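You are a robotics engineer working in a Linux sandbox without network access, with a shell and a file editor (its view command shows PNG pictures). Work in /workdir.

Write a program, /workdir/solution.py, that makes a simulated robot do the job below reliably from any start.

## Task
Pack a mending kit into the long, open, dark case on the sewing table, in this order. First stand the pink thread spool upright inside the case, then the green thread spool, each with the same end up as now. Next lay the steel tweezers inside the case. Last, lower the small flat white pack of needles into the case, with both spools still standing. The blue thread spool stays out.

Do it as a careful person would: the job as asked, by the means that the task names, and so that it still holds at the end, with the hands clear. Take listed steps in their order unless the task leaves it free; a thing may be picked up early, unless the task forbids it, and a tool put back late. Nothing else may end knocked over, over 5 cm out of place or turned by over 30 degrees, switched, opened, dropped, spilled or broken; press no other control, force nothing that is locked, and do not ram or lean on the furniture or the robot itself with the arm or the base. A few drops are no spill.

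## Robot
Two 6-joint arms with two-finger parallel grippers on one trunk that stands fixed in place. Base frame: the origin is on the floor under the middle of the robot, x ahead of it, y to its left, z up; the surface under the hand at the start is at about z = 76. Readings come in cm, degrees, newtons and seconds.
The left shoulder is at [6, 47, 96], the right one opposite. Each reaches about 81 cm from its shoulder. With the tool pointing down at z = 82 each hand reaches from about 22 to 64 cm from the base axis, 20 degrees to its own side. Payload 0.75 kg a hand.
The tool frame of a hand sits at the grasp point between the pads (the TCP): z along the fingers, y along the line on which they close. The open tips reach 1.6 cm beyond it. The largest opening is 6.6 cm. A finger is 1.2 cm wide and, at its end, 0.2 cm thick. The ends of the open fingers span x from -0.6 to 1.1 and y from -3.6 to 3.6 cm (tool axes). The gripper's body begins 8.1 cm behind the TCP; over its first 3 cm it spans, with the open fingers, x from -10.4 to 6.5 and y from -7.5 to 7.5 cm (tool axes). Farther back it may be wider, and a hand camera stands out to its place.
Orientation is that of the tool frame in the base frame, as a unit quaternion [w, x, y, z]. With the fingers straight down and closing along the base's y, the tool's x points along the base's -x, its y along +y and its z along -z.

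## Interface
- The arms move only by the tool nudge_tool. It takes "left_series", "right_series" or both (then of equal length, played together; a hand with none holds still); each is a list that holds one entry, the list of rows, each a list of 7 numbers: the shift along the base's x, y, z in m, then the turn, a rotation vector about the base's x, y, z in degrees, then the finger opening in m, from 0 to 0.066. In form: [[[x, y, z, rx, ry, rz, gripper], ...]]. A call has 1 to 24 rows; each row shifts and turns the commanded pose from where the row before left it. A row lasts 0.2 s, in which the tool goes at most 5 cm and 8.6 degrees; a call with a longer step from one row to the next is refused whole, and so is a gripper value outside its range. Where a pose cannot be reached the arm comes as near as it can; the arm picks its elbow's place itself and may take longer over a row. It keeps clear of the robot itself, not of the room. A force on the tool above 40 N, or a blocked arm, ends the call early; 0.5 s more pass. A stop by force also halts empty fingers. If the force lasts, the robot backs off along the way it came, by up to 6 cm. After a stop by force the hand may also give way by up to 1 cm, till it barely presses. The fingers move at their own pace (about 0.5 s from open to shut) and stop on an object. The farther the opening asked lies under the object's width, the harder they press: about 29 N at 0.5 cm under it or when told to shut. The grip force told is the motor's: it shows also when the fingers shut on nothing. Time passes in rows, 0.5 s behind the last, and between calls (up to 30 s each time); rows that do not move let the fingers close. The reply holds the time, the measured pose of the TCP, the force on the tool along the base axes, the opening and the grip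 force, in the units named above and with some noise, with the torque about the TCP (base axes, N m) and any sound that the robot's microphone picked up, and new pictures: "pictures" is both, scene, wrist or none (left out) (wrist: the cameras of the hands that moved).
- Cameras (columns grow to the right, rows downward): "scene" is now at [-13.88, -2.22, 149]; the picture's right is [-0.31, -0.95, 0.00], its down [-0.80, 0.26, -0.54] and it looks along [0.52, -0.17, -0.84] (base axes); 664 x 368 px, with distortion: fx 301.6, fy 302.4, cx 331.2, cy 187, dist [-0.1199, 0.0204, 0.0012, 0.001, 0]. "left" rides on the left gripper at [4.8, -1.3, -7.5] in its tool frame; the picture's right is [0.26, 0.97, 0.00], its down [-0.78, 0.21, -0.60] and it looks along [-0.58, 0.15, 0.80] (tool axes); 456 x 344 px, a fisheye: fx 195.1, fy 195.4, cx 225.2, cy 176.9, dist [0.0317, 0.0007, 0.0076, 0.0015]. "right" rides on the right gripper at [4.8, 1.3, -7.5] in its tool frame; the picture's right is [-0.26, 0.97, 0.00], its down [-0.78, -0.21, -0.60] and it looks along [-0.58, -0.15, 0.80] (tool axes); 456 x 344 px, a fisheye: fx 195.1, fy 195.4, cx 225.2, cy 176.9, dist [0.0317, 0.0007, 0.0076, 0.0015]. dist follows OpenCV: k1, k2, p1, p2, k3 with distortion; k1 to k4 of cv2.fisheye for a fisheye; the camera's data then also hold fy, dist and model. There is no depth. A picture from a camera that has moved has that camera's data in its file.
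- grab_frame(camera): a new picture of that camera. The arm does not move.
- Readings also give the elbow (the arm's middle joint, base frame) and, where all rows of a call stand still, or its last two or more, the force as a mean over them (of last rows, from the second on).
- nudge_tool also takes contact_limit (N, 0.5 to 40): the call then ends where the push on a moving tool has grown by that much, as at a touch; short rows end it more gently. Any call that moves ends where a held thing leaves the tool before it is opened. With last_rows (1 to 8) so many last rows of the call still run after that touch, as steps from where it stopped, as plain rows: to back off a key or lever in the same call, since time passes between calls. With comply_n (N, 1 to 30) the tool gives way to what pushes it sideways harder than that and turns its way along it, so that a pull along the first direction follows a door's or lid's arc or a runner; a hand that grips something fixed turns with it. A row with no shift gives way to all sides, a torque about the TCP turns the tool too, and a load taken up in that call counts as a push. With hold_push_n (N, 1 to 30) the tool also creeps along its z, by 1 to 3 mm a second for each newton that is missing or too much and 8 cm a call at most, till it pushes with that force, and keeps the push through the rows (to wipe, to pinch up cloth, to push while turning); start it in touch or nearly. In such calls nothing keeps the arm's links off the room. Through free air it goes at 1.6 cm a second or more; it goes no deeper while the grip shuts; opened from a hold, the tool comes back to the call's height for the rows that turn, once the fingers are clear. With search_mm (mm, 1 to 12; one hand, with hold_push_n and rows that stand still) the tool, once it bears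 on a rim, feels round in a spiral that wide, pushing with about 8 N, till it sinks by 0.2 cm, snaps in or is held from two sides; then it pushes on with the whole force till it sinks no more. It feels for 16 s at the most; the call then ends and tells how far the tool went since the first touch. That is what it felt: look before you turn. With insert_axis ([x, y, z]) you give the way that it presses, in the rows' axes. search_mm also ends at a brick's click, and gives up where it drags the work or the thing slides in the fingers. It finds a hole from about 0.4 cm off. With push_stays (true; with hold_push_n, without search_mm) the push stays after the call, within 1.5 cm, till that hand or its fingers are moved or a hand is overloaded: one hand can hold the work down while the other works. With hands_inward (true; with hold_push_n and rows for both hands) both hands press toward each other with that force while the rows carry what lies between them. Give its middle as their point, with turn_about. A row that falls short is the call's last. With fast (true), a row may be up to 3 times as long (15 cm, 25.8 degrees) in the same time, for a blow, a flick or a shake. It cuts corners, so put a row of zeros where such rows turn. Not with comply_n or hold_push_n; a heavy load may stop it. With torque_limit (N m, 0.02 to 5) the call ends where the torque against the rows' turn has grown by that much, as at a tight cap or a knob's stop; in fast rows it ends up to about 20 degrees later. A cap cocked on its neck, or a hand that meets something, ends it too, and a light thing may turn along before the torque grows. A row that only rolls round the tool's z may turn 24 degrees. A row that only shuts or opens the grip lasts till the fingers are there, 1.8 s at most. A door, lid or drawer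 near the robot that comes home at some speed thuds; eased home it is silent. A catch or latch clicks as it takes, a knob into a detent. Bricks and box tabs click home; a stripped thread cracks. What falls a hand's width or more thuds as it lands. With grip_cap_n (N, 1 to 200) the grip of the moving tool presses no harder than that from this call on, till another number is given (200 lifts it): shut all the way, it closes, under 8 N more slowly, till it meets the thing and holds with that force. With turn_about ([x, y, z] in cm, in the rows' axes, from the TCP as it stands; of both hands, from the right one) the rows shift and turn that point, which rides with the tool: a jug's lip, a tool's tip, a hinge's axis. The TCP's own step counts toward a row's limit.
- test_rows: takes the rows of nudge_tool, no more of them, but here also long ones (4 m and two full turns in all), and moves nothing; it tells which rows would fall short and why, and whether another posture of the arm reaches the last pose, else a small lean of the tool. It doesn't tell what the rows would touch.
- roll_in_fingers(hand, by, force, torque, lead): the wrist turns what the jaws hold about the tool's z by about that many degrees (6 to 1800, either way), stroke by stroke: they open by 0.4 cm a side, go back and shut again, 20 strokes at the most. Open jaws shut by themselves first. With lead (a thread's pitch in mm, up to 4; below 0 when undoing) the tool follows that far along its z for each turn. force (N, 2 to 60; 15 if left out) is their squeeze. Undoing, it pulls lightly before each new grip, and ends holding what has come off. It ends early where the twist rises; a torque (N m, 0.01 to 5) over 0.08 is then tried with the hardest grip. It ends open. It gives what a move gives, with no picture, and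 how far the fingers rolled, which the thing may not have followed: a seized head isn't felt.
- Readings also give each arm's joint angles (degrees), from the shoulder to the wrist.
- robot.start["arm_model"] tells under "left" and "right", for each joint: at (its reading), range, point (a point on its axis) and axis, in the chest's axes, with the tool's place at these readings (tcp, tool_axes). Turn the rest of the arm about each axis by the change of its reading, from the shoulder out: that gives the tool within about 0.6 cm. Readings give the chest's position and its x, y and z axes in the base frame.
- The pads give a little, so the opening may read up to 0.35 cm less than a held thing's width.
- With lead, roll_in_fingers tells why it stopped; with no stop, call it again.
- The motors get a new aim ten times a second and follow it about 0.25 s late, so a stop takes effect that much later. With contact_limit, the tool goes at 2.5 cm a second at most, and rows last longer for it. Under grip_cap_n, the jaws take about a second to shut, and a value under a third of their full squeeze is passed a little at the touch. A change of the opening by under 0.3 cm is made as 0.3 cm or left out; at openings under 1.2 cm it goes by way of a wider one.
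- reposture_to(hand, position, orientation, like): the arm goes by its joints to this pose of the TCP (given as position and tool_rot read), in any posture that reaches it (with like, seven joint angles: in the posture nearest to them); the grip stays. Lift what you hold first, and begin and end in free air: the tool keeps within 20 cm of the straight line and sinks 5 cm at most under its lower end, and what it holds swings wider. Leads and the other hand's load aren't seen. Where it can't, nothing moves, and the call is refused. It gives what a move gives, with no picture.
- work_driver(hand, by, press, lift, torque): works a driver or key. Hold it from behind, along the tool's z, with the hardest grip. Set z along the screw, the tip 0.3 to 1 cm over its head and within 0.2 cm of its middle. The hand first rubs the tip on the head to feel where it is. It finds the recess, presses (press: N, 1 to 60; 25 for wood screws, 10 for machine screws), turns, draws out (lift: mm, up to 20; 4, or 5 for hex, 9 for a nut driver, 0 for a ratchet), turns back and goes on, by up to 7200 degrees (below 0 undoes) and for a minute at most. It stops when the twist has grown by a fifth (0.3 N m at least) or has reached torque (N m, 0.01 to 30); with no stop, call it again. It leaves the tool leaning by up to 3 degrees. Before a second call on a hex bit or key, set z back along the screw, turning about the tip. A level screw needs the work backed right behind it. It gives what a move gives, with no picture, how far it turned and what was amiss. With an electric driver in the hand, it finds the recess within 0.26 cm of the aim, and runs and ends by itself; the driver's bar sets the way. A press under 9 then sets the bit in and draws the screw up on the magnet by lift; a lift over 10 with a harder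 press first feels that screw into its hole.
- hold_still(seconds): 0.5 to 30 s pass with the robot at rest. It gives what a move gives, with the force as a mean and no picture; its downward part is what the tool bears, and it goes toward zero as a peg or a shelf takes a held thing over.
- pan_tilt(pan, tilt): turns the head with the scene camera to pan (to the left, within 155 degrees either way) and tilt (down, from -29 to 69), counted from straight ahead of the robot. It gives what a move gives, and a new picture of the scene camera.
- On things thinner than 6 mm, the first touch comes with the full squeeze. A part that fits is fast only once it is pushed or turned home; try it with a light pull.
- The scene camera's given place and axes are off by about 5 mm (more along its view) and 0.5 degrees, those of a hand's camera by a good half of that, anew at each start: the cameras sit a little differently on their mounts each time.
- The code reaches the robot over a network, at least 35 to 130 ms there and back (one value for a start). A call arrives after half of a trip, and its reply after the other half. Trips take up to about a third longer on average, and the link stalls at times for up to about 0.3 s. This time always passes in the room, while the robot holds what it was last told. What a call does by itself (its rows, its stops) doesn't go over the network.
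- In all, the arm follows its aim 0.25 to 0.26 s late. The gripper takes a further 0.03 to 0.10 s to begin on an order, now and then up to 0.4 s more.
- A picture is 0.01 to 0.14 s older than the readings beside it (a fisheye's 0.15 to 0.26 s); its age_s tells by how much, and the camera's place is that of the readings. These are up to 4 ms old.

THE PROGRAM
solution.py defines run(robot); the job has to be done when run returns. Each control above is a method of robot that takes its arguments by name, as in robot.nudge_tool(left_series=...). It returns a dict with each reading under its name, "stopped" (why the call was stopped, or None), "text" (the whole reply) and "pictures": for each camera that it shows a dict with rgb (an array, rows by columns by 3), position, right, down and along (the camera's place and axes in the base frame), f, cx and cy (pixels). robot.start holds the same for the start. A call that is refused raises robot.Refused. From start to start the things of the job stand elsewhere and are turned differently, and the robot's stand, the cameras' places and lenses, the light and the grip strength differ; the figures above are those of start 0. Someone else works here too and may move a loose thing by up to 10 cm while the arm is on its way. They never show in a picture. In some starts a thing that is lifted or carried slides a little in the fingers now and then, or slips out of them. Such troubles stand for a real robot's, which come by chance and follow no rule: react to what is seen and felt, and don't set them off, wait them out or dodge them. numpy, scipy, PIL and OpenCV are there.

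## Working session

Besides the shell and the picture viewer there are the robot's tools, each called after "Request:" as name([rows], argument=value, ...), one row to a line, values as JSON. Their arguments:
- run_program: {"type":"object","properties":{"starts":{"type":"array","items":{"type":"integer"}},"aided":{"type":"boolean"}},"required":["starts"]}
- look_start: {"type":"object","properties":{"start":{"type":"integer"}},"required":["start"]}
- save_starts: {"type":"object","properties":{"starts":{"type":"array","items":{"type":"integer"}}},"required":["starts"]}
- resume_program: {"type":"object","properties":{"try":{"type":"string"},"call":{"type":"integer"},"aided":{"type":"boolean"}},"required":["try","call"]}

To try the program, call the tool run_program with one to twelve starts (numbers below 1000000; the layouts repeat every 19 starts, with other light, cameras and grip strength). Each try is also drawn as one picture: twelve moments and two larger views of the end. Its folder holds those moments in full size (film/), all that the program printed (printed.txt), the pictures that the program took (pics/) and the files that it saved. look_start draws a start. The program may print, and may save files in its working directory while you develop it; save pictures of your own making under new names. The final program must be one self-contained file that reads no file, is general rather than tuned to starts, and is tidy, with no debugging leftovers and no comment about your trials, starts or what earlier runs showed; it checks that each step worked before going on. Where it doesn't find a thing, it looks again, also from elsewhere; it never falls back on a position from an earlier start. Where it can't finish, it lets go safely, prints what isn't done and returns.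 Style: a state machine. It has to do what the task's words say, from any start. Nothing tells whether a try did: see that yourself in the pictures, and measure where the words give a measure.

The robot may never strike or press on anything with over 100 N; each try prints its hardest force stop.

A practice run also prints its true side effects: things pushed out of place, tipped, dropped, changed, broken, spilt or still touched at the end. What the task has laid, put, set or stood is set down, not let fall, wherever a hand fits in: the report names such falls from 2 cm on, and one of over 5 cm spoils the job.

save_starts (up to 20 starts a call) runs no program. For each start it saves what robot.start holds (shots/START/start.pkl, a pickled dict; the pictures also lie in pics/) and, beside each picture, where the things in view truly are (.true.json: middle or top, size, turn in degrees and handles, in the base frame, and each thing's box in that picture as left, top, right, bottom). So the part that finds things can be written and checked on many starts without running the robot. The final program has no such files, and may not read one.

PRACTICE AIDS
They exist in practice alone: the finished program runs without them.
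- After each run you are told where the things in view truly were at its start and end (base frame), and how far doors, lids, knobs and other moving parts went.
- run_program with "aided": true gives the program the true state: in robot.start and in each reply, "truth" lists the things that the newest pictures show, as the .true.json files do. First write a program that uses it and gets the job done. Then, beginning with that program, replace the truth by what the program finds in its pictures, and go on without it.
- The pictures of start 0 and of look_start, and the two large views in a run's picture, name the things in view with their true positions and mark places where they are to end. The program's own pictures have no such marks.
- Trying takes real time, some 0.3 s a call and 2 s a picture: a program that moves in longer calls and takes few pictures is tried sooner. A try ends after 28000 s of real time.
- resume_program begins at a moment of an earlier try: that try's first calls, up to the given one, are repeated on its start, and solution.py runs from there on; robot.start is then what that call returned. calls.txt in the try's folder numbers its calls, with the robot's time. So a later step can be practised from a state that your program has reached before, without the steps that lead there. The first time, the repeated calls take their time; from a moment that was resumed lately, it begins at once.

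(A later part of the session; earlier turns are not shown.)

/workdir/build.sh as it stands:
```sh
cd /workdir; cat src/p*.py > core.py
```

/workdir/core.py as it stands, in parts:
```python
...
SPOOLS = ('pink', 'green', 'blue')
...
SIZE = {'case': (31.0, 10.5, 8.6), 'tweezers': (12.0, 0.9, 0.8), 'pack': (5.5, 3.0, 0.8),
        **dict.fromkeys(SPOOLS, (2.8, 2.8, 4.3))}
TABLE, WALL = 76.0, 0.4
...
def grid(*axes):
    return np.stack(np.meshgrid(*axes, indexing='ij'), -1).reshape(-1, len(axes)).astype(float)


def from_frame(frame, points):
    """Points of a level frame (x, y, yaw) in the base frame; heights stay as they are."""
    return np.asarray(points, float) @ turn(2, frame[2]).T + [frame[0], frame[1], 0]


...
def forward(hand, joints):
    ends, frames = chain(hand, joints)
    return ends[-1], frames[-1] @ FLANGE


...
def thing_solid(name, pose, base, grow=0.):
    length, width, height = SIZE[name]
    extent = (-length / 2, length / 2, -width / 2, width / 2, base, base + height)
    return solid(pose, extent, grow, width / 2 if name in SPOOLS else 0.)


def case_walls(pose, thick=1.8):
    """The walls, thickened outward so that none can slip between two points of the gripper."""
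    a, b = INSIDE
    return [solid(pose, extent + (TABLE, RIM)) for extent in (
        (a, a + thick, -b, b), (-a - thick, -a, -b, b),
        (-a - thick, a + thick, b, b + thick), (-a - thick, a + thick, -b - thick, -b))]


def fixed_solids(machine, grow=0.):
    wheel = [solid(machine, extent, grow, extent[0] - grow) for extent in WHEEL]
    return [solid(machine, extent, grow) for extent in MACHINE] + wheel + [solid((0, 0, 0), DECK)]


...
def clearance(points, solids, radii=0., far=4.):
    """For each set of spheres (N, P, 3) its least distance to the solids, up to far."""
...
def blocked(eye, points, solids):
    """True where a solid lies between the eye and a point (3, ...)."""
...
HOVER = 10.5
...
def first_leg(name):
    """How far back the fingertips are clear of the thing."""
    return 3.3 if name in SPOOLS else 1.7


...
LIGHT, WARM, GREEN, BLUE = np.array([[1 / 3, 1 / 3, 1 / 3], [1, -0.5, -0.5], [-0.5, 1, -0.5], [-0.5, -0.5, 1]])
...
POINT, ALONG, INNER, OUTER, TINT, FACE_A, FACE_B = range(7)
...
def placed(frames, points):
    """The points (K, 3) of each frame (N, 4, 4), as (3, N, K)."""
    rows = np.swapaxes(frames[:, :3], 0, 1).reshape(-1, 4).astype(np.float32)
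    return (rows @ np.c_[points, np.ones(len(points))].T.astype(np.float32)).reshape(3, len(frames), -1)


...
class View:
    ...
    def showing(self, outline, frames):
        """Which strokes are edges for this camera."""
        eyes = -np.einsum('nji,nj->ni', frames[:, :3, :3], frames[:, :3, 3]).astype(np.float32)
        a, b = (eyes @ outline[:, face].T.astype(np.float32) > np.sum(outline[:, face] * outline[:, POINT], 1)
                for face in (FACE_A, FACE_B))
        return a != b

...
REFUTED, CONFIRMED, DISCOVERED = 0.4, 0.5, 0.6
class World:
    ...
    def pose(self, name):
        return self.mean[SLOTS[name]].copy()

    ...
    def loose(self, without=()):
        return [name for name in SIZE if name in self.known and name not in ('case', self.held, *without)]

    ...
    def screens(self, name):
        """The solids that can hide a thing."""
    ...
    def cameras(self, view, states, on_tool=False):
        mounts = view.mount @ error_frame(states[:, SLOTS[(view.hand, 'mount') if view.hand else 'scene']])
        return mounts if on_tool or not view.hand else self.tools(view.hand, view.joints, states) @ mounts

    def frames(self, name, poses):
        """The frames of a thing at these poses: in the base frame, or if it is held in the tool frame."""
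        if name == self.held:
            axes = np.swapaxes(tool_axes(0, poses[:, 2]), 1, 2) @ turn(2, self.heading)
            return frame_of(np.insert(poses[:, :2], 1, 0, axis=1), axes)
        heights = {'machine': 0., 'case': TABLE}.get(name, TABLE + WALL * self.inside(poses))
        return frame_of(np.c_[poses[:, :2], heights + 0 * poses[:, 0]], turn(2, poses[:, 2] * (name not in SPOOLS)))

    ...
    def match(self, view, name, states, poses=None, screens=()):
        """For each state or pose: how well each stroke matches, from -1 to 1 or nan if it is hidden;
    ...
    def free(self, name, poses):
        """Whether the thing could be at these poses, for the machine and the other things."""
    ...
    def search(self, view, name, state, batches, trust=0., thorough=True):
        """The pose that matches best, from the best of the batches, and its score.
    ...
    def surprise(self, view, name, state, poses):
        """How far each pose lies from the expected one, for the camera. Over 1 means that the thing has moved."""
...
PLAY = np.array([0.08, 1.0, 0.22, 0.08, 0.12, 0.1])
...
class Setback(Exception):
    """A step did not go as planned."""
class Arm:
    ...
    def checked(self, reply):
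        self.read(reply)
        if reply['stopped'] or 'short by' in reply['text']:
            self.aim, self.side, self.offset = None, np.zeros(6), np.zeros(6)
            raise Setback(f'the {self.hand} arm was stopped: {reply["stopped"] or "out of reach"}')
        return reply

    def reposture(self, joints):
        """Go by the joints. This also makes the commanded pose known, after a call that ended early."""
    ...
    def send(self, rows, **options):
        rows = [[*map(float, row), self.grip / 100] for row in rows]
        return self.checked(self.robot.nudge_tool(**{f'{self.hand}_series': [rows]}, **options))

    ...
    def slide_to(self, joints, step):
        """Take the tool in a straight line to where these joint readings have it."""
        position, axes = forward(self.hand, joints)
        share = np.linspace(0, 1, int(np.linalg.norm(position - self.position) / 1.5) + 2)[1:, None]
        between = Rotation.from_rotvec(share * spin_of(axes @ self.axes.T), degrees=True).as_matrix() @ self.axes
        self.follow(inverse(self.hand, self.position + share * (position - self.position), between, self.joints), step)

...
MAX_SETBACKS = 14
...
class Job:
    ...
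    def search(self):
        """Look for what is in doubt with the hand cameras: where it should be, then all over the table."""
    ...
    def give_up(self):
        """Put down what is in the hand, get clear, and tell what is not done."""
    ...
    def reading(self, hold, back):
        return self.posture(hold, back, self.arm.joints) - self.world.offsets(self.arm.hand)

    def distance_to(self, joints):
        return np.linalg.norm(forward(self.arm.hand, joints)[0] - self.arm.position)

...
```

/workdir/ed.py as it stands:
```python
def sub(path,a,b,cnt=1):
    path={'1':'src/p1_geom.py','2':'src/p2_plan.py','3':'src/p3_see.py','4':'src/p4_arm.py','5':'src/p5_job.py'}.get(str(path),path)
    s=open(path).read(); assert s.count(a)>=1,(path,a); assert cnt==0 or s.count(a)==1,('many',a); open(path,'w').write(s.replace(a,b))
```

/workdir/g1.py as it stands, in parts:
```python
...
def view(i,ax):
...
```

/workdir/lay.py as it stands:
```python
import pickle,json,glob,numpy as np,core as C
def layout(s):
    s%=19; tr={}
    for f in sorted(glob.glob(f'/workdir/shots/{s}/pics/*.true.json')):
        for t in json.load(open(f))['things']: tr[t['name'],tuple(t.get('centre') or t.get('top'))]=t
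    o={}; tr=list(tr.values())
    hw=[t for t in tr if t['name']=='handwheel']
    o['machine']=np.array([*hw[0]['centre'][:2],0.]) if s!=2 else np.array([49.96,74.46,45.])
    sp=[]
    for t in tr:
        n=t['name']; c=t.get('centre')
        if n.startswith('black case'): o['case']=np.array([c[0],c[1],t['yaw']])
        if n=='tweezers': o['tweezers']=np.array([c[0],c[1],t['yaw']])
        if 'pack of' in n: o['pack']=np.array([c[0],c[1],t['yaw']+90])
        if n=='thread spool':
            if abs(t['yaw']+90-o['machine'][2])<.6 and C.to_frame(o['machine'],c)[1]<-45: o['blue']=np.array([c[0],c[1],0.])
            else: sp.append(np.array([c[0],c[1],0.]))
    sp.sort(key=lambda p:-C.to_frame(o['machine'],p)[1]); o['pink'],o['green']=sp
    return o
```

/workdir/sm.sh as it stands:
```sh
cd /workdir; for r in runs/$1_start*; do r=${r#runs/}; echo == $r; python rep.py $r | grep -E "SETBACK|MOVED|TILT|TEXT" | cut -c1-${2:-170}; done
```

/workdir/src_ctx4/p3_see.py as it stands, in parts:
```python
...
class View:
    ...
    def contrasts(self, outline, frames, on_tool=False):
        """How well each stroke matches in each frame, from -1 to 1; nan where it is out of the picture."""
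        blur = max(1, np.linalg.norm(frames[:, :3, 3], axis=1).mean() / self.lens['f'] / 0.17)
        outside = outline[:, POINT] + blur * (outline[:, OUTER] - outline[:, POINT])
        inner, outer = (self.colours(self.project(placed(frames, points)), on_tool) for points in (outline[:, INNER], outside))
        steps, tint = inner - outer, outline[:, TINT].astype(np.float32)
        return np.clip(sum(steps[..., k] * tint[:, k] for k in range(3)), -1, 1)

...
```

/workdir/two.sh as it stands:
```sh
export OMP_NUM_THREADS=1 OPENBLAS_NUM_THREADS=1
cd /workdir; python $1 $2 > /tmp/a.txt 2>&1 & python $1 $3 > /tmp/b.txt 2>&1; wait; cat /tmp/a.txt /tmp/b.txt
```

View /workdir/v/a.png

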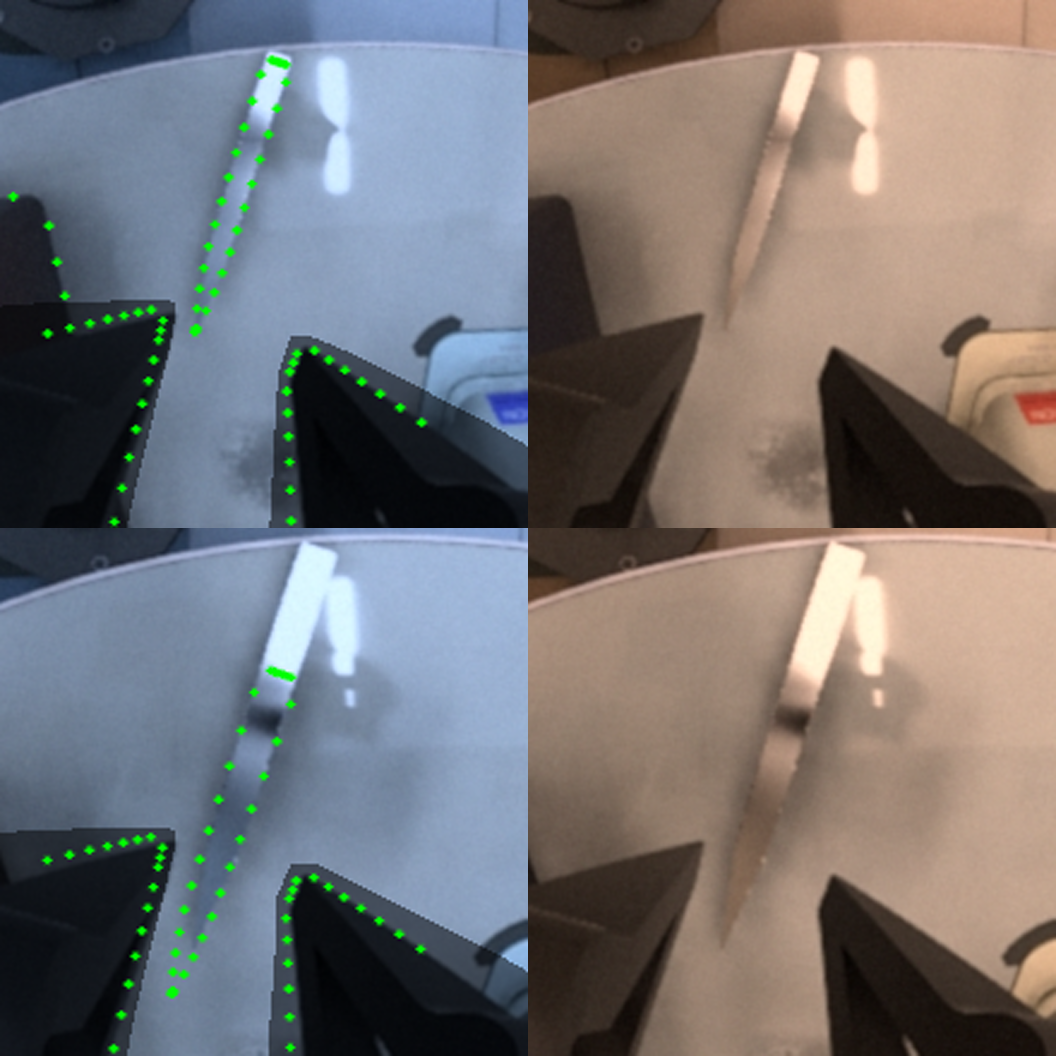

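```bash
cd /workdir; cat t1.py | head -30; bash two.sh t1.py "0 1 2 3 4 5 6 7 8 9" "10 11 12 13 14 15 16 17 18 19" | grep -o -E "^[0-9]+|twe[^|]*" | paste -sd' ' | cut -c1-1500
python - <<'E'
from ed import sub
sub(3,'''        which strokes are edges; and how much lightness adds to their tint."""''','''        which strokes are edges; and the tints that they are matched by."""''')
sub(3,'''        contrasts = sum(step * weights for step, weights in zip(steps, outline[:, TINT].T.astype(np.float32)))
        contrasts[~showing] = np.nan
        if len(screens):
            camera = self.cameras(view, states[:1])[0]
            contrasts[blocked(camera[:3, 3], placed(camera @ frames, outline[:, POINT]), screens)] = np.nan
        shine = np.zeros_like(contrasts)
        if name == 'tweezers':
            # Steel may look lighter or darker than what it lies on, but it does so on both of its sides.
            lighter = (steps[0] + steps[1] + steps[2]) / 3 + 0 * contrasts
            shine = np.sign(lighter[:, ::2] + lighter[:, 1::2]).repeat(2, 1) / 0.3
            contrasts += shine * lighter
        return np.clip(contrasts, -1, 1), showing, shine
''','''        hidden = ~showing
        if len(screens):
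            camera = self.cameras(view, states[:1])[0]
            hidden |= blocked(camera[:3, 3], placed(camera @ frames, outline[:, POINT]), screens)
        steps = np.where(hidden, np.float32('nan'), np.ascontiguousarray(steps))
        tints = outline[:, TINT].T[:, None].astype(np.float32)
        if name == 'tweezers':
            # Steel may look lighter or darker than what it lies on, but it does so on both of its sides.
            # Where it glares, it loses its warm tint.
            lighter = steps.mean(0)
            glare = (lighter > 0.1) & (np.sum(tints * steps, 0) < 0)
            tints = tints * ~glare + np.sign(lighter[:, ::2] + lighter[:, 1::2]).repeat(2, 1) / 0.9
        return np.clip(np.sum(tints * steps, 0), -1, 1), showing, tints
''')
sub(3,'''        contrasts, _, shine = self.match(view, name, state[None], None, self.screens(name))
        outline[:, TINT] += shine[0, :, None] * LIGHT
''','''        contrasts, _, tints = self.match(view, name, state[None], None, self.screens(name))
        outline[:, TINT] = tints[:, 0].T
''')
E
sh build.sh; echo; bash two.sh t1.py "0 1 2 3 4 5 6 7 8 9" "10 11 12 13 14 15 16 17 18 19" | grep -o -E "^[0-9]+|twe[^|]*" | paste -sd' ' | cut -c1-1500
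```

```text
# scene-camera detection on the saved start pictures and the survey pictures
import sys,pickle,time,glob,numpy as np,core as C,lay
np.set_printoptions(precision=1,suppress=True,linewidth=170,sign=' ')
ALL=('machine','case','green','blue','pink','pack','tweezers')
def one(tag,s,pic):
    W=C.World(np.random.default_rng(0)); sc={}
    def dbg(n,*a):
        if isinstance(a[0],str) and a[0]=='new': sc[n]=a[2]
    W.debug=dbg; t=time.time(); seen=W.look(pic,None,ALL); L=lay.layout(s); o=f'{tag:12s} {time.time()-t:.0f}s'
    for n in ALL:
        if n not in sc: continue
        o+=f' |{n[:3]} {sc[n]:.2f}'
        if n in seen and n in L:
            d=W.pose(n)-L[n]; d[2]=C.wrap(d[2],180)*(n not in C.SPOOLS)
            if n=='machine': ref=d[:2]
            o+=' %4.1f %4.1f'%tuple(d[:2]-(ref if n!='machine' else 0))+(' %2.0f'%d[2] if n not in C.SPOOLS else '')
        else: o+=' ---- ----'+'   '*(n not in C.SPOOLS)
    print(o,flush=True)
for a in sys.argv[1:]:
    if '_' in a:
        log=pickle.load(open(f'runs/{a}/log.pkl','rb')); one(a,int(a.split('start')[1]),[l[2]['pictures']['scene'] for l in log if l[0]=='pan_tilt'][0])
    else: one(a,int(a),pickle.load(open(f'shots/{a}/start.pkl','rb'))['pictures']['scene'])
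0 twe 0.68 ---- ----    1 twe 0.71 ---- ----    2 twe 0.83 ---- ----    3 twe 0.87 ---- ----    4 twe 0.91 ---- ----    5 twe 0.90 ---- ----    6 twe 0.97 ---- ----    7 8 twe 0.81 ---- ----    9 twe 0.77 ---- ----    10 twe 0.83 ---- ----    11 twe 0.70 ---- ----    12 twe 0.89 ---- ----    13 14 twe 0.75 ---- ----    15 twe 0.80 ---- ----    16 twe 0.93 ---- ----    17 twe 0.85 ---- ----    18 19 twe 0.80 ---- ----   

0 twe 0.68 ---- ----    1 twe 0.71 ---- ----    2 twe 0.83 ---- ----    3 twe 0.87 ---- ----    4 twe 0.91 ---- ----    5 twe 0.90 ---- ----    6 twe 0.97 ---- ----    7 8 twe 0.81 ---- ----    9 twe 0.77 ---- ----    10 twe 0.83 ---- ----    11 twe 0.75 ---- ----    12 twe 0.89 ---- ----    13 14 twe 0.75 ---- ----    15 twe 0.77 ---- ----    16 twe 0.93 ---- ----    17 twe 0.85 ---- ----    18 19 twe 0.80 ---- ----   
```

```bash
cd /workdir; sed -i 's/if n in seen and n in L/if n in W.known and n in L/' t1.py; bash two.sh t1.py "0 1 2 3 4 5 6 7 8 9" "10 11 12 13 14 15 16 17 18 19" | grep -o -E "^[0-9]+|twe[^|]*" | paste -sd' ' | cut -c1-1500
bash two.sh replay.py "013_start21 013_start28 013_start20 012_start5 012_start8 012_start2" "013_start31 013_start37 013_start40 012_start10 012_start11 012_start13"; for r in 012 013; do L=2 sh sm.sh $r 200 | grep -v SETBACK | grep -E "==|MOVED|MISS"; done; for r in runs/01[23]_*; do L=2 python rep.py ${r#runs/} | grep -E "#.* (appr|desc)" | grep -o -E "twe [0-9]+% [^|]*" | tail -2 | paste -sd' '; done
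```

```text
0 twe 0.68 -0.3 -0.1 -0 1 twe 0.71 -0.5  0.1 -1 2 twe 0.83  0.1 -0.2 -1 3 twe 0.87 37.7 -37.9 10 4 twe 0.91 30.6 -39.0 -38 5 twe 0.90 -0.4  0.1  0 6 twe 0.97 -0.0  0.5  0 7 8 twe 0.81 -0.1  0.0  2 9 twe 0.77 -0.2 -0.2 -0 10 twe 0.83 -0.3 -0.4 -0 11 twe 0.75 31.5 -2.6 37 12 twe 0.89  0.1 -0.2  0 13 14 twe 0.75 -0.1  0.0 -1 15 twe 0.77 -0.2 -0.0 -1 16 twe 0.93 -0.2 -0.2 -1 17 twe 0.85  0.5  0.7 -1 18 19 twe 0.80 -0.1 -0.1 -0
== 012_start10
 74 #16 desc r |twe 100% 0.24/0.66 X tweezers MOVED [ 7.7 -1.5  2.7]
== 012_start11
== 012_start13
 69 #16 desc l |twe 100% 0.30/0.66 X tweezers MOVED [-5.6 -6.5 57.4]
 73 #17 insp l |cas 69% 0.70/0.72 (-0.1 0.4 -0) |twe 94% 0.19/0.68 X tweezers MOVED [  2.1  -6.3 -50.6]
107 #23 insp l |gre 100% 1.00 (-0.4 0.6) |pin 100% 1.00 (-0.3 0.4) |twe 62% 0.21/0.92 X tweezers MOVED [ -1.5  -2.5 -86. ]
134 #28 insp r |gre 85% 0.93 (-0.5 0.4) |pin 58% 0.80 (-0.3 0.4) |pac 100% 1.00 (-0.3 0.3 -0) |twe 94% 0.45/0.71 X tweezers MOVED [-10.6  -5.1  -4.1]
== 012_start2
 16 #6 insp l |cas 21% 0.42 (0.9 -0.0 -3) |pin 100% 0.52/0.82 (1.8 2.2) pink MOVED [ 2.6  3.  -2.4]
 57 #16 appr l |pin 100% 0.40/0.89 (1.2 1.7) pink MOVED [ 0.5  3.2 -3. ]
== 012_start5
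== 012_start8
 48 #12 insp r |cas 23% 0.43 (-0.1 0.3 1) |gre 100% -0.00/0.79 (-0.5 0.2) green MOVED [ 7.1 -0.5  3.4]
== 013_start20
== 013_start21
== 013_start28
 39 #10 desc r |pin 100% -0.09/0.76 (-0.3 -0.0) pink MOVED [-3.6 -4.3 73.7]
== 013_start31
 10 #4 appr l |pin 100% -0.19/0.81 (0.7 -0.0) pink MOVED [-1.8 -8.9 -1.1]
== 013_start37
== 013_start40
twe 100% 0.95 (0.1 0.1 -1) twe 100% 1.00 (0.1 0.1 -1)
twe 62% 0.81 (0.5 -0.1 -1) twe 100% 1.00 (0.5 -0.1 -1)
twe 62% 0.86 (-0.5 0.6 0) twe 100% 0.30/0.66 X tweezers MOVED [-5.6 -6.5 57.4]

twe 75% 1.00 (0.1 0.3 -0) twe 100% 1.00 (0.2 0.3 -0)
twe 100% 0.92 (-0.6 0.1 0) twe 100% 0.94 (-0.5 0.1 0)
twe 81% 0.95 (-0.1 0.5 0) twe 100% 1.00 (-0.1 0.5 0)
twe 100% 0.91 (0.1 0.4 1) twe 100% 0.96 (0.1 0.4 1)
twe 100% 0.99 (-0.7 0.1 1) twe 100% 1.00 (-0.6 0.1 1)
twe 100% 1.00 (0.6 -0.1 -1) twe 88% 0.94 (0.7 -0.2 -1)
twe 100% 0.90 (0.6 -0.2 0) twe 100% 0.93 (0.6 -0.1 0)
twe 100% 1.00 (-0.3 -0.2 -1) twe 100% 1.00 (-0.2 -0.2 -1)
```

```bash
cd /workdir; L=2 python rep.py 012_start13 60 140 | grep '#' | cut -c1-190; L=2 python rep.py 012_start10 70 90 | grep '#' | cut -c1-190; L=2 python rep.py show 3 012_start13:16,17,18,23,28 012_start10:16
```

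```text
 62 #14 insp r |gre 100% 1.00 (-0.3 0.5) |pin 36% 0.69 (-0.3 0.5)
 67 #15 appr l |twe 62% 0.86 (-0.5 0.6 0)
 69 #16 desc l |twe 100% 0.30/0.66 X tweezers MOVED [-5.6 -6.5 57.4]
 73 #17 insp l |cas 69% 0.70/0.72 (-0.1 0.4 -0) |twe 94% 0.19/0.68 X tweezers MOVED [  2.1  -6.3 -50.6]
 75 #18 sear l |twe 100% 0.50/0.54 X
 78 #19 appr l
 80 #20 desc l
 89 #21 carr l
 95 #22 lowe l
107 #23 insp l |gre 100% 1.00 (-0.4 0.6) |pin 100% 1.00 (-0.3 0.4) |twe 62% 0.21/0.92 X tweezers MOVED [ -1.5  -2.5 -86. ]
112 #24 appr r |pac 100% 0.92 (-0.5 0.3 0)
114 #25 desc r |pac 100% 1.00 (-0.6 0.4 0)
121 #26 carr r |pac 100% 0.97 HELD[  0.3   2.5  13.1] d[-0.1  0.4 -0.2] t7/5
125 #27 lowe r |pac 100% 1.00 HELD[  0.3   2.5  11.8] d[ 0.1  0.4 -0.3] t6/4
134 #28 insp r |gre 85% 0.93 (-0.5 0.4) |pin 58% 0.80 (-0.3 0.4) |pac 100% 1.00 (-0.3 0.3 -0) |twe 94% 0.45/0.71 X tweezers MOVED [-10.6  -5.1  -4.1]
 72 #15 appr r |twe 100% 0.94 (0.1 0.0 -1)
 74 #16 desc r |twe 100% 0.24/0.66 X tweezers MOVED [ 7.7 -1.5  2.7]
 78 #17 insp r |cas 42% 0.65 (0.2 0.1 0) |twe 75% 0.87 X
 81 #18 appr r |twe 100% 0.95 (0.1 0.1 -1)
 83 #19 desc r |twe 100% 1.00 (0.1 0.1 -1)
 90 #20 carr r
```

View /workdir/v/a.png

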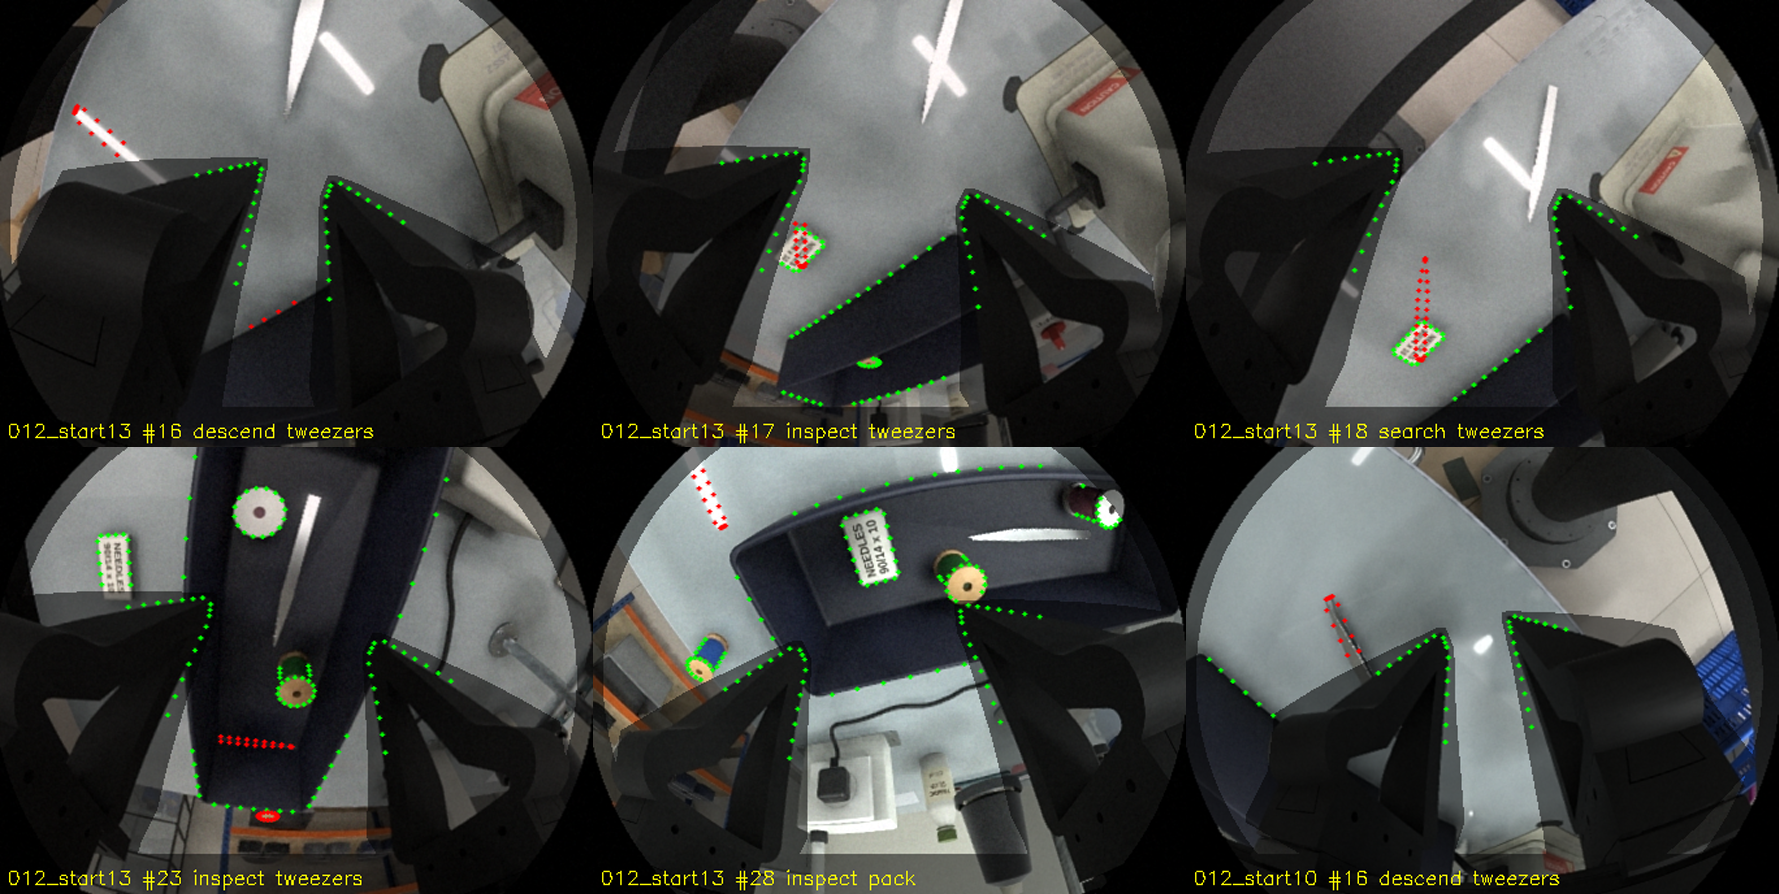

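```bash
cd /workdir; python - <<'E'
from ed import sub
sub(3,'''        return np.where(seen, contrasts, 0).sum(1) / np.maximum(0.6 * seen.sum(1) + 0.4 * showing.sum(1), 1)
''','''        share = seen.sum(1) / np.maximum(showing.sum(1), 1)
        return np.where(seen, contrasts, 0).sum(1) / np.maximum(seen.sum(1), 1) * discount(name, share)
''')
sub(3,'''def climb(''','''def discount(name, share):
    """What a match counts if only this share of the outline is in view. Many a streak looks like half the tweezers."""
    demand = 0.85 if name == 'tweezers' else 0.4
    return share / (demand + (1 - demand) * share)


def climb(''')
sub(3,"quality = near_score * (0.6 + 0.4 / share)","quality = near_score / discount(name, share)")
sub(3,'''        if name in ('machine', self.held):
            return np.ones(len(poses), bool)
        others = fixed_solids(self.pose('machine'))
        if name != 'case':
            others += [thing_solid(other, self.pose(other), TABLE, 0.3) for other in self.loose([name]) if other in SPOOLS]
        along = np.linspace(-0.3, 0.3, 5) * (SIZE[name][0] - SIZE[name][1]) * (name != 'case')
        return clearance(np.moveaxis(placed(self.frames(name, poses), grid(along, [0], [0.4])), 0, -1), others) > 0
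''','''        others = fixed_solids(self.pose('machine'))
        if name != 'case':
            others += [thing_solid(other, self.pose(other), TABLE) for other in self.loose([name, 'tweezers'])]
            others += case_walls(self.pose('case'), WALL) if 'case' in self.known else []
        spine = grid(np.linspace(-0.4, 0.4, 13) * (SIZE[name][0] - SIZE[name][1]) * (name != 'case'), [0], [0.3])
        return clearance(np.moveaxis(placed(self.frames(name, poses), spine), 0, -1), others) > 0.2
''')
sub(3,'''    def search(self, view, name, state, batches, trust=0., thorough=True):
        """The pose that matches best, from the best of the batches, and its score.

        A pose that would be a surprise has to match better by the trust.
        """
        def score(poses):
            scores = self.score(view, name, state[None], poses, screens) - ~self.free(name, poses)
            return scores - (trust and trust * np.minimum(self.surprise(view, name, state, poses), 1) ** 2)
''','''    def search(self, view, name, state, batches, expected=False, thorough=True):
        """The pose that matches best, from the best of the batches, and its score.

        If the thing is expected here, a pose that would be a surprise has to match better.
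        """
        def score(poses):
            scores = self.score(view, name, state[None], poses, screens)
            if name == 'machine':
                return scores
            if expected:
                return scores - 0.2 * np.minimum(self.surprise(view, name, state, poses), 1) ** 2
            return scores - ~self.free(name, poses)
''')
sub(3,"[0.5, 0.5, 8]], 0.15)","[0.5, 0.5, 8]], True)")
sub(3,"[draws], 0.2 * (name != 'machine'), share > 0.9)","[draws], True, share > 0.9)")
sub(3,"if quality > CONFIRMED and (near_score > REFUTED or name == 'case'):","if quality > CONFIRMED and (near_score > 0.3 or name == 'case'):")
# arm
sub(4,'''            self.aim, self.side, self.offset = None, np.zeros(6), np.zeros(6)
            raise Setback(f'the {self.hand} arm was stopped: {reply["stopped"] or "out of reach"}')
        return reply
''','''            self.aim = None
            if not still:
                raise Setback(f'the {self.hand} arm was ' + ('stopped' if reply['stopped'] else 'short of reach'))
        return reply
''')
sub(4,"    def checked(self, reply):\n","    def checked(self, reply, still=False):\n        \"\"\"Take in a reply. A stop of an arm that stands still comes from the friction in its joints.\"\"\"\n")
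sub(4,'''        position, axes = forward(self.hand, joints)
        x, y, z, w = Rotation.from_matrix(axes).as_quat().tolist()
        like = np.insert((joints + [0, 0, 90, 0, 0, 0]) * self.signs, 2, 0)
        self.side = np.clip((joints - self.joints) / 2, -1, 1)
''','''        aim = joints + self.offset
        position, axes = forward(self.hand, aim)
        x, y, z, w = Rotation.from_matrix(axes).as_quat().tolist()
        like = np.insert((aim + [0, 0, 90, 0, 0, 0]) * self.signs, 2, 0)
        self.side = np.clip((joints - self.joints) / 2, -1, 1)
''')
sub(4,'''        self.aim = joints
        self.offset = self.aim - self.joints - PLAY * self.side
''','''        self.aim = aim
        self.offset = np.clip(aim - self.joints - PLAY * self.side, -3, 3)
''')
sub(4,'''        rows = [[*map(float, row), self.grip / 100] for row in rows]
        return self.checked(self.robot.nudge_tool(**{f'{self.hand}_series': [rows]}, **options))
''','''        series = [[[*map(float, row), self.grip / 100] for row in rows]]
        return self.checked(self.robot.nudge_tool(**{f'{self.hand}_series': series}, **options), not rows.any())
''')
sub(4,"self.reposture(end + self.offset)","self.reposture(end)")
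sub(4,'''        self.send(np.zeros((3, 6)), **options)
''','''        for _ in range(4):
            if not self.send(np.zeros((3, 6)), **options)['stopped']:
                return
        raise Setback(f'the {self.hand} fingers were stopped')
''')
sub(2,"posture = (np.maximum(-36 - joints[..., 2].min(0), 0) / 12) ** 2 \\","stretch = -joints[..., 2].min(0)\n    posture = (np.maximum(stretch - 36, 0) / 14) ** 2 + (np.maximum(stretch - 46, 0) / 4) ** 2 \\")
E
sh build.sh; bash two.sh replay.py "013_start21 013_start28 013_start20 012_start5 012_start8 012_start2" "013_start31 013_start37 013_start40 012_start10 012_start11 012_start13"; for r in 012 013; do L=2 sh sm.sh $r 200 | grep -v SETBACK | grep -E "==|MOVED|MISS"; done; bash two.sh t1.py "0 1 2 3 4 5 6 7 8 9" "10 11 12 13 14 15 16 17 18 19" | grep -o -E "^[0-9]+|twe[^|]*" | paste -sd' ' | cut -c1-1500
```

```text
== 012_start10
 78 #17 insp r |cas 40% 0.65 (0.2 0.1 0) |twe 100% 0.26/0.80 X tweezers MOVED [ 7.7 -1.8  3.4]
== 012_start11
== 012_start13
 75 #18 sear l |twe 69% 0.08/0.94 X tweezers MOVED [-5.6  5.2  2.9]
== 012_start2
 12 #5 desc l |pin 82% 0.52/0.70 (2.0 2.8) pink MOVED [ 3.1  2.9 -2.3]
 57 #16 appr l |pin 100% 0.64/0.92 (0.9 1.0) pink MOVED [  0.1   2.3  13.9]
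== 012_start5
== 012_start8
 48 #12 insp r |cas 23% 0.43 (-0.1 0.3 1) |gre 100% -0.00/0.79 (-0.5 0.2) green MOVED [ 7.1 -0.5  4.1]
== 013_start20
== 013_start21
== 013_start28
 39 #10 desc r |pin 100% -0.09/0.76 (-0.3 -0.0) pink MOVED [-3.8 -4.5 77.2]
== 013_start31
 10 #4 appr l |pin 100% -0.19/0.81 (0.7 -0.0) pink MOVED [-1.8 -9.1 -9.7]
== 013_start37
== 013_start40
0 twe 0.68 -0.3 -0.1 -0 1 twe 0.71 -0.5  0.1 -1 2 twe 0.83  0.1 -0.2 -1 3 twe 0.87 37.5 -37.9 10 4 twe 0.91 30.6 -39.0 -39 5 twe 0.90 -1.0  0.0  0 6 twe 0.97 -0.0  0.5  0 7 8 twe 0.81 -0.1  0.0  2 9 twe 0.77 -0.2 -0.2 -0 10 twe 0.83 -0.3 -0.4 -0 11 twe 0.70 -0.3 -0.0 -0 12 twe 0.89  0.1 -0.2  0 13 14 twe 0.75 -0.1  0.0 -1 15 twe 0.80 22.5 -28.2 -34 16 twe 0.93 -0.2 -0.2 -1 17 twe 0.85  0.5  0.7 -1 18 19 twe 0.80 -0.1 -0.1 -0
```

```bash
cd /workdir; bash two.sh tplan.py "2 5 8 9" "10 12 18 11"
```

```text
2 pi l-30 (-4,3,70,0.0) c21 RE l-15 g9 [220 3s] | gr l-30 (-10,3,-80,0.0) c10 g1 | tw l35 (0,1,13,2.6) c58 g2 | pa l0 (-7,-1,80,1.8) c43 g0
5 pi l-25 (-3,2,72,0.0) c5 g4 [32 5s] | gr r-25 (9,2,81,0.0) c2 g1 | tw l-5 (-8,-0,-5,0.6) c6 g0 | pa l30 (-10,1,83,1.4) c16 g2
8 pi r-25 (9,2,87,0.0) c4 g2 [29 5s] | gr l-25 (-5,2,88,0.0) c2 g1 | tw l-15 (-8,-0,1,0.6) c8 g4 | pa l20 (-10,-1,80,1.3) c15 g1
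9 pi l30 (-3,0,88,0.0) c24 RE l-20 g2 [64 5s] | gr l-25 (-9,2,-88,0.0) c3 g1 | tw r-10 (8,0,-10,0.6) c19 RE l0 g0 | pa r-10 (8,-1,-90,1.5) c15 g0
10 pi r-20 (8,2,78,0.0) c2 g1 [33 4s] | gr r5 (9,-1,90,0.0) c3 g0 | tw l15 (-8,1,0,1.1) c9 g0 | pa r-10 (1,1,-86,0.6) c5 g0
12 pi l-20 (2,2,87,0.0) c6 g8 [22 6s] | gr l-20 (2,-3,80,0.0) c14 RE r15 g0 | tw l15 (-6,0,-8,0.4) c4 g1 | pa r-10 (9,-1,-89,0.8) c8 g0
18 pi r-20 (-10,-3,83,0.0) c15 RE l-15 g0 [26 5s] | gr r-25 (4,-2,-86,0.0) c2 g0 | tw l-5 (8,0,-8,0.8) c6 g0 | pa r-10 (-3,-1,89,0.3) c2 g0
11 pi r0 (9,2,89,0.0) c14 RE l-15 g1 [27 6s] | gr r-10 (9,-2,86,0.0) c2 g0 | tw l-15 (-8,-0,0,0.8) c9 g0 | pa r5 (3,-1,90,0.2) c3 g0
```

```bash
cd /workdir; python - <<'E'
import lay,core as C,numpy as np
np.set_printoptions(precision=1,suppress=True)
L=lay.layout(2); print(L)
for u in(-15,-7,0,7,15):
    p=C.from_frame(L['case'],[u,0,0]); print(u,p,[round(np.linalg.norm((p-C.SHOULDER[h])[:2]),1) for h in C.HANDS])
E
ls runs/013_start21/film runs/013_start40/film | head -40
```

```text
{'machine': array([50. , 74.5, 45. ]), 'tweezers': array([ 44.5,  56.9, -29. ]), 'case': array([ 73.3,  60.5, -32. ]), 'pack': array([ 59.6,  47.9, -15. ]), 'pink': array([53.7, 74.7,  0. ]), 'green': array([68.4, 33.7,  0. ])}
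-15 [60.6 68.4  0. ] [np.float64(58.6), np.float64(127.7)]
-7 [67.4 64.2  0. ] [np.float64(63.7), np.float64(127.0)]
0 [73.3 60.5  0. ] [np.float64(68.6), np.float64(126.8)]
7 [79.2 56.8  0. ] [np.float64(73.9), np.float64(127.0)]
15 [86.  52.6  0. ] [np.float64(80.2), np.float64(127.7)]
runs/013_start21/film:
00_0s.png
01_22s.png
02_40s.png
03_63s.png
04_81s.png
05_104s.png
06_129s.png
07_163s.png
08_196s.png
09_245s.png
10_289s.png
11_354s.png

runs/013_start40/film:
00_0s.png
01_9s.png
02_36s.png
03_54s.png
04_71s.png
05_95s.png
06_119s.png
07_154s.png
08_183s.png
09_214s.png
10_267s.png
11_308s.png
```

View /workdir/runs/013_start40/film.png

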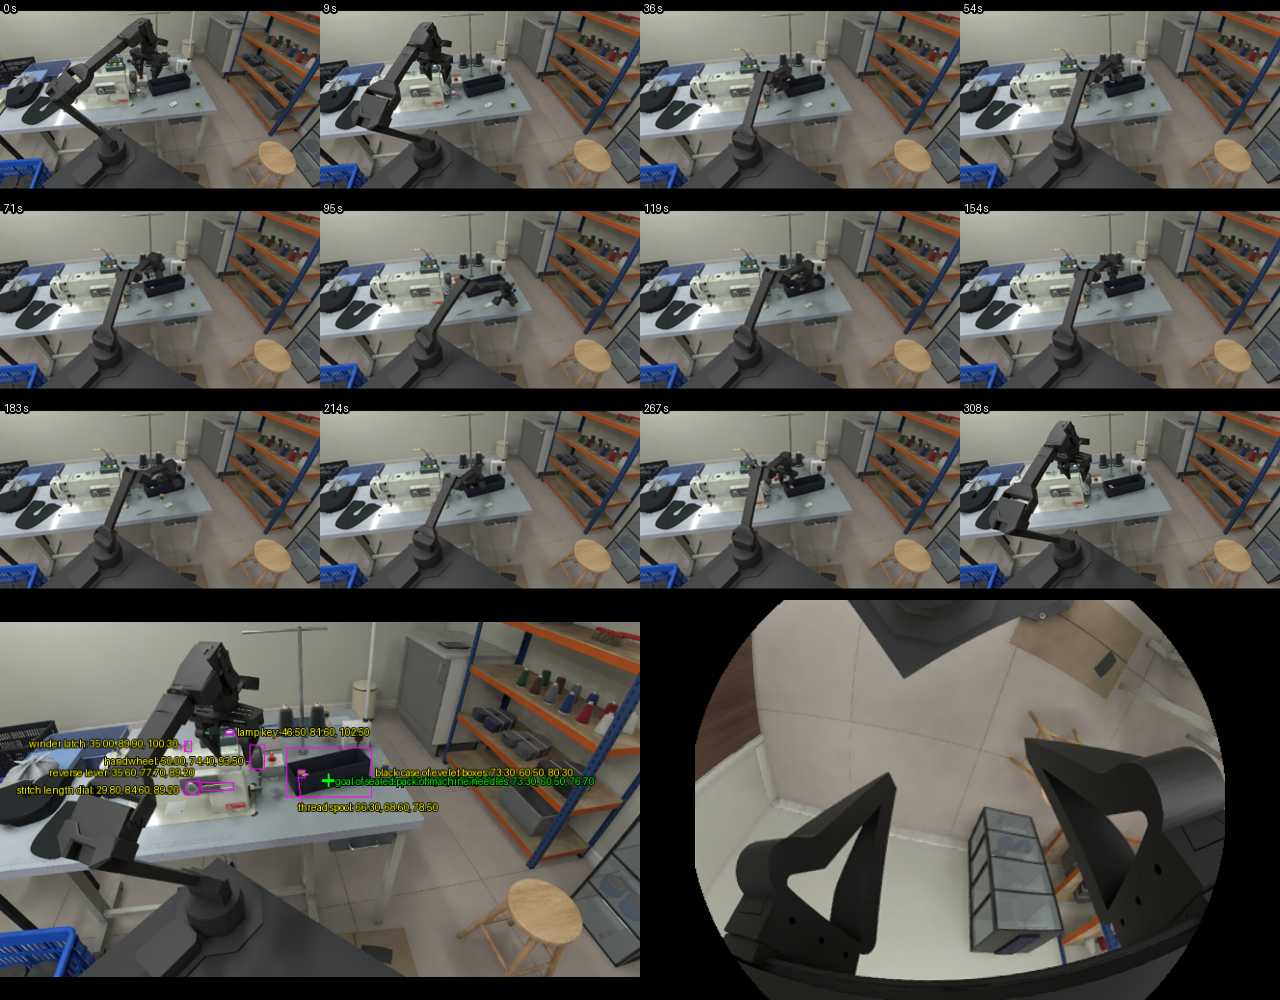

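```bash
cd /workdir; python - <<'E'
from ed import sub
sub(5,'''        self.way, corner = hold, first_leg(self.name)
        now = min(np.arange(0, HOVER, 0.5), key=lambda mark: self.distance_to(self.reading(hold, mark)))
        if min(back, now) + 0.3 < corner < max(back, now) - 0.3:
            self.arm.slide_to(self.reading(hold, corner), 1. if now < corner else 1.5)
        goal = self.reading(hold, back)
        self.arm.slide_to(goal, 1. if back < corner else 1.5)
        for _ in range(0 if tolerance is None else 3 if back > 0 else 1):
            if self.distance_to(goal) > tolerance:
                self.arm.slide_to(goal, 1.)
''','''        self.way, corner, now = hold, first_leg(self.name), self.how_far_back(hold)
        if min(back, now) + 0.3 < corner < max(back, now) - 0.3:
            self.arm.slide_to(self.reading(hold, corner), 1. if now < corner else 1.5)
        self.arm.slide_to(self.reading(hold, back), 1. if back < corner else 1.5)
        for _ in range(0 if tolerance is None else 3 if back > 0 else 1):
            goal = self.reading(hold, min(back, self.how_far_back(hold)))
            if self.distance_to(goal) < tolerance:
                break
            self.arm.slide_to(goal, 1.)
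''')
sub(5,'''    def hover(self, hold):''','''    def how_far_back(self, hold):
        return min(np.arange(0, HOVER, 0.15), key=lambda back: self.distance_to(self.reading(hold, back)))

    def hover(self, hold):''')
sub(5,'''        state = self.survey
        while state:
            try:
                state = state()
            except (Setback, self.robot.Refused) as trouble:
                print(f'Setback: {trouble}')
                self.setbacks += 1
                state = self.recover if self.setbacks <= MAX_SETBACKS else self.give_up
''','''        state, attempts = self.survey, 0
        while state:
            attempts += state in (self.approach, self.recover)
            try:
                state = state() if attempts <= MAX_ATTEMPTS else self.give_up()
            except (Setback, self.robot.Refused) as trouble:
                print(f'Setback: {trouble}')
                state = self.recover
''')
sub(5,"        self.setbacks = 0\n","")
sub(5,"MAX_SETBACKS = 14\n","MAX_ATTEMPTS = 40      # grasps and recoveries in all\n")
E
sh build.sh; cat solution.py
```

```text
import sys; sys.path.insert(0,'/workdir')
import devrun
def run(robot): devrun.run(robot)
```

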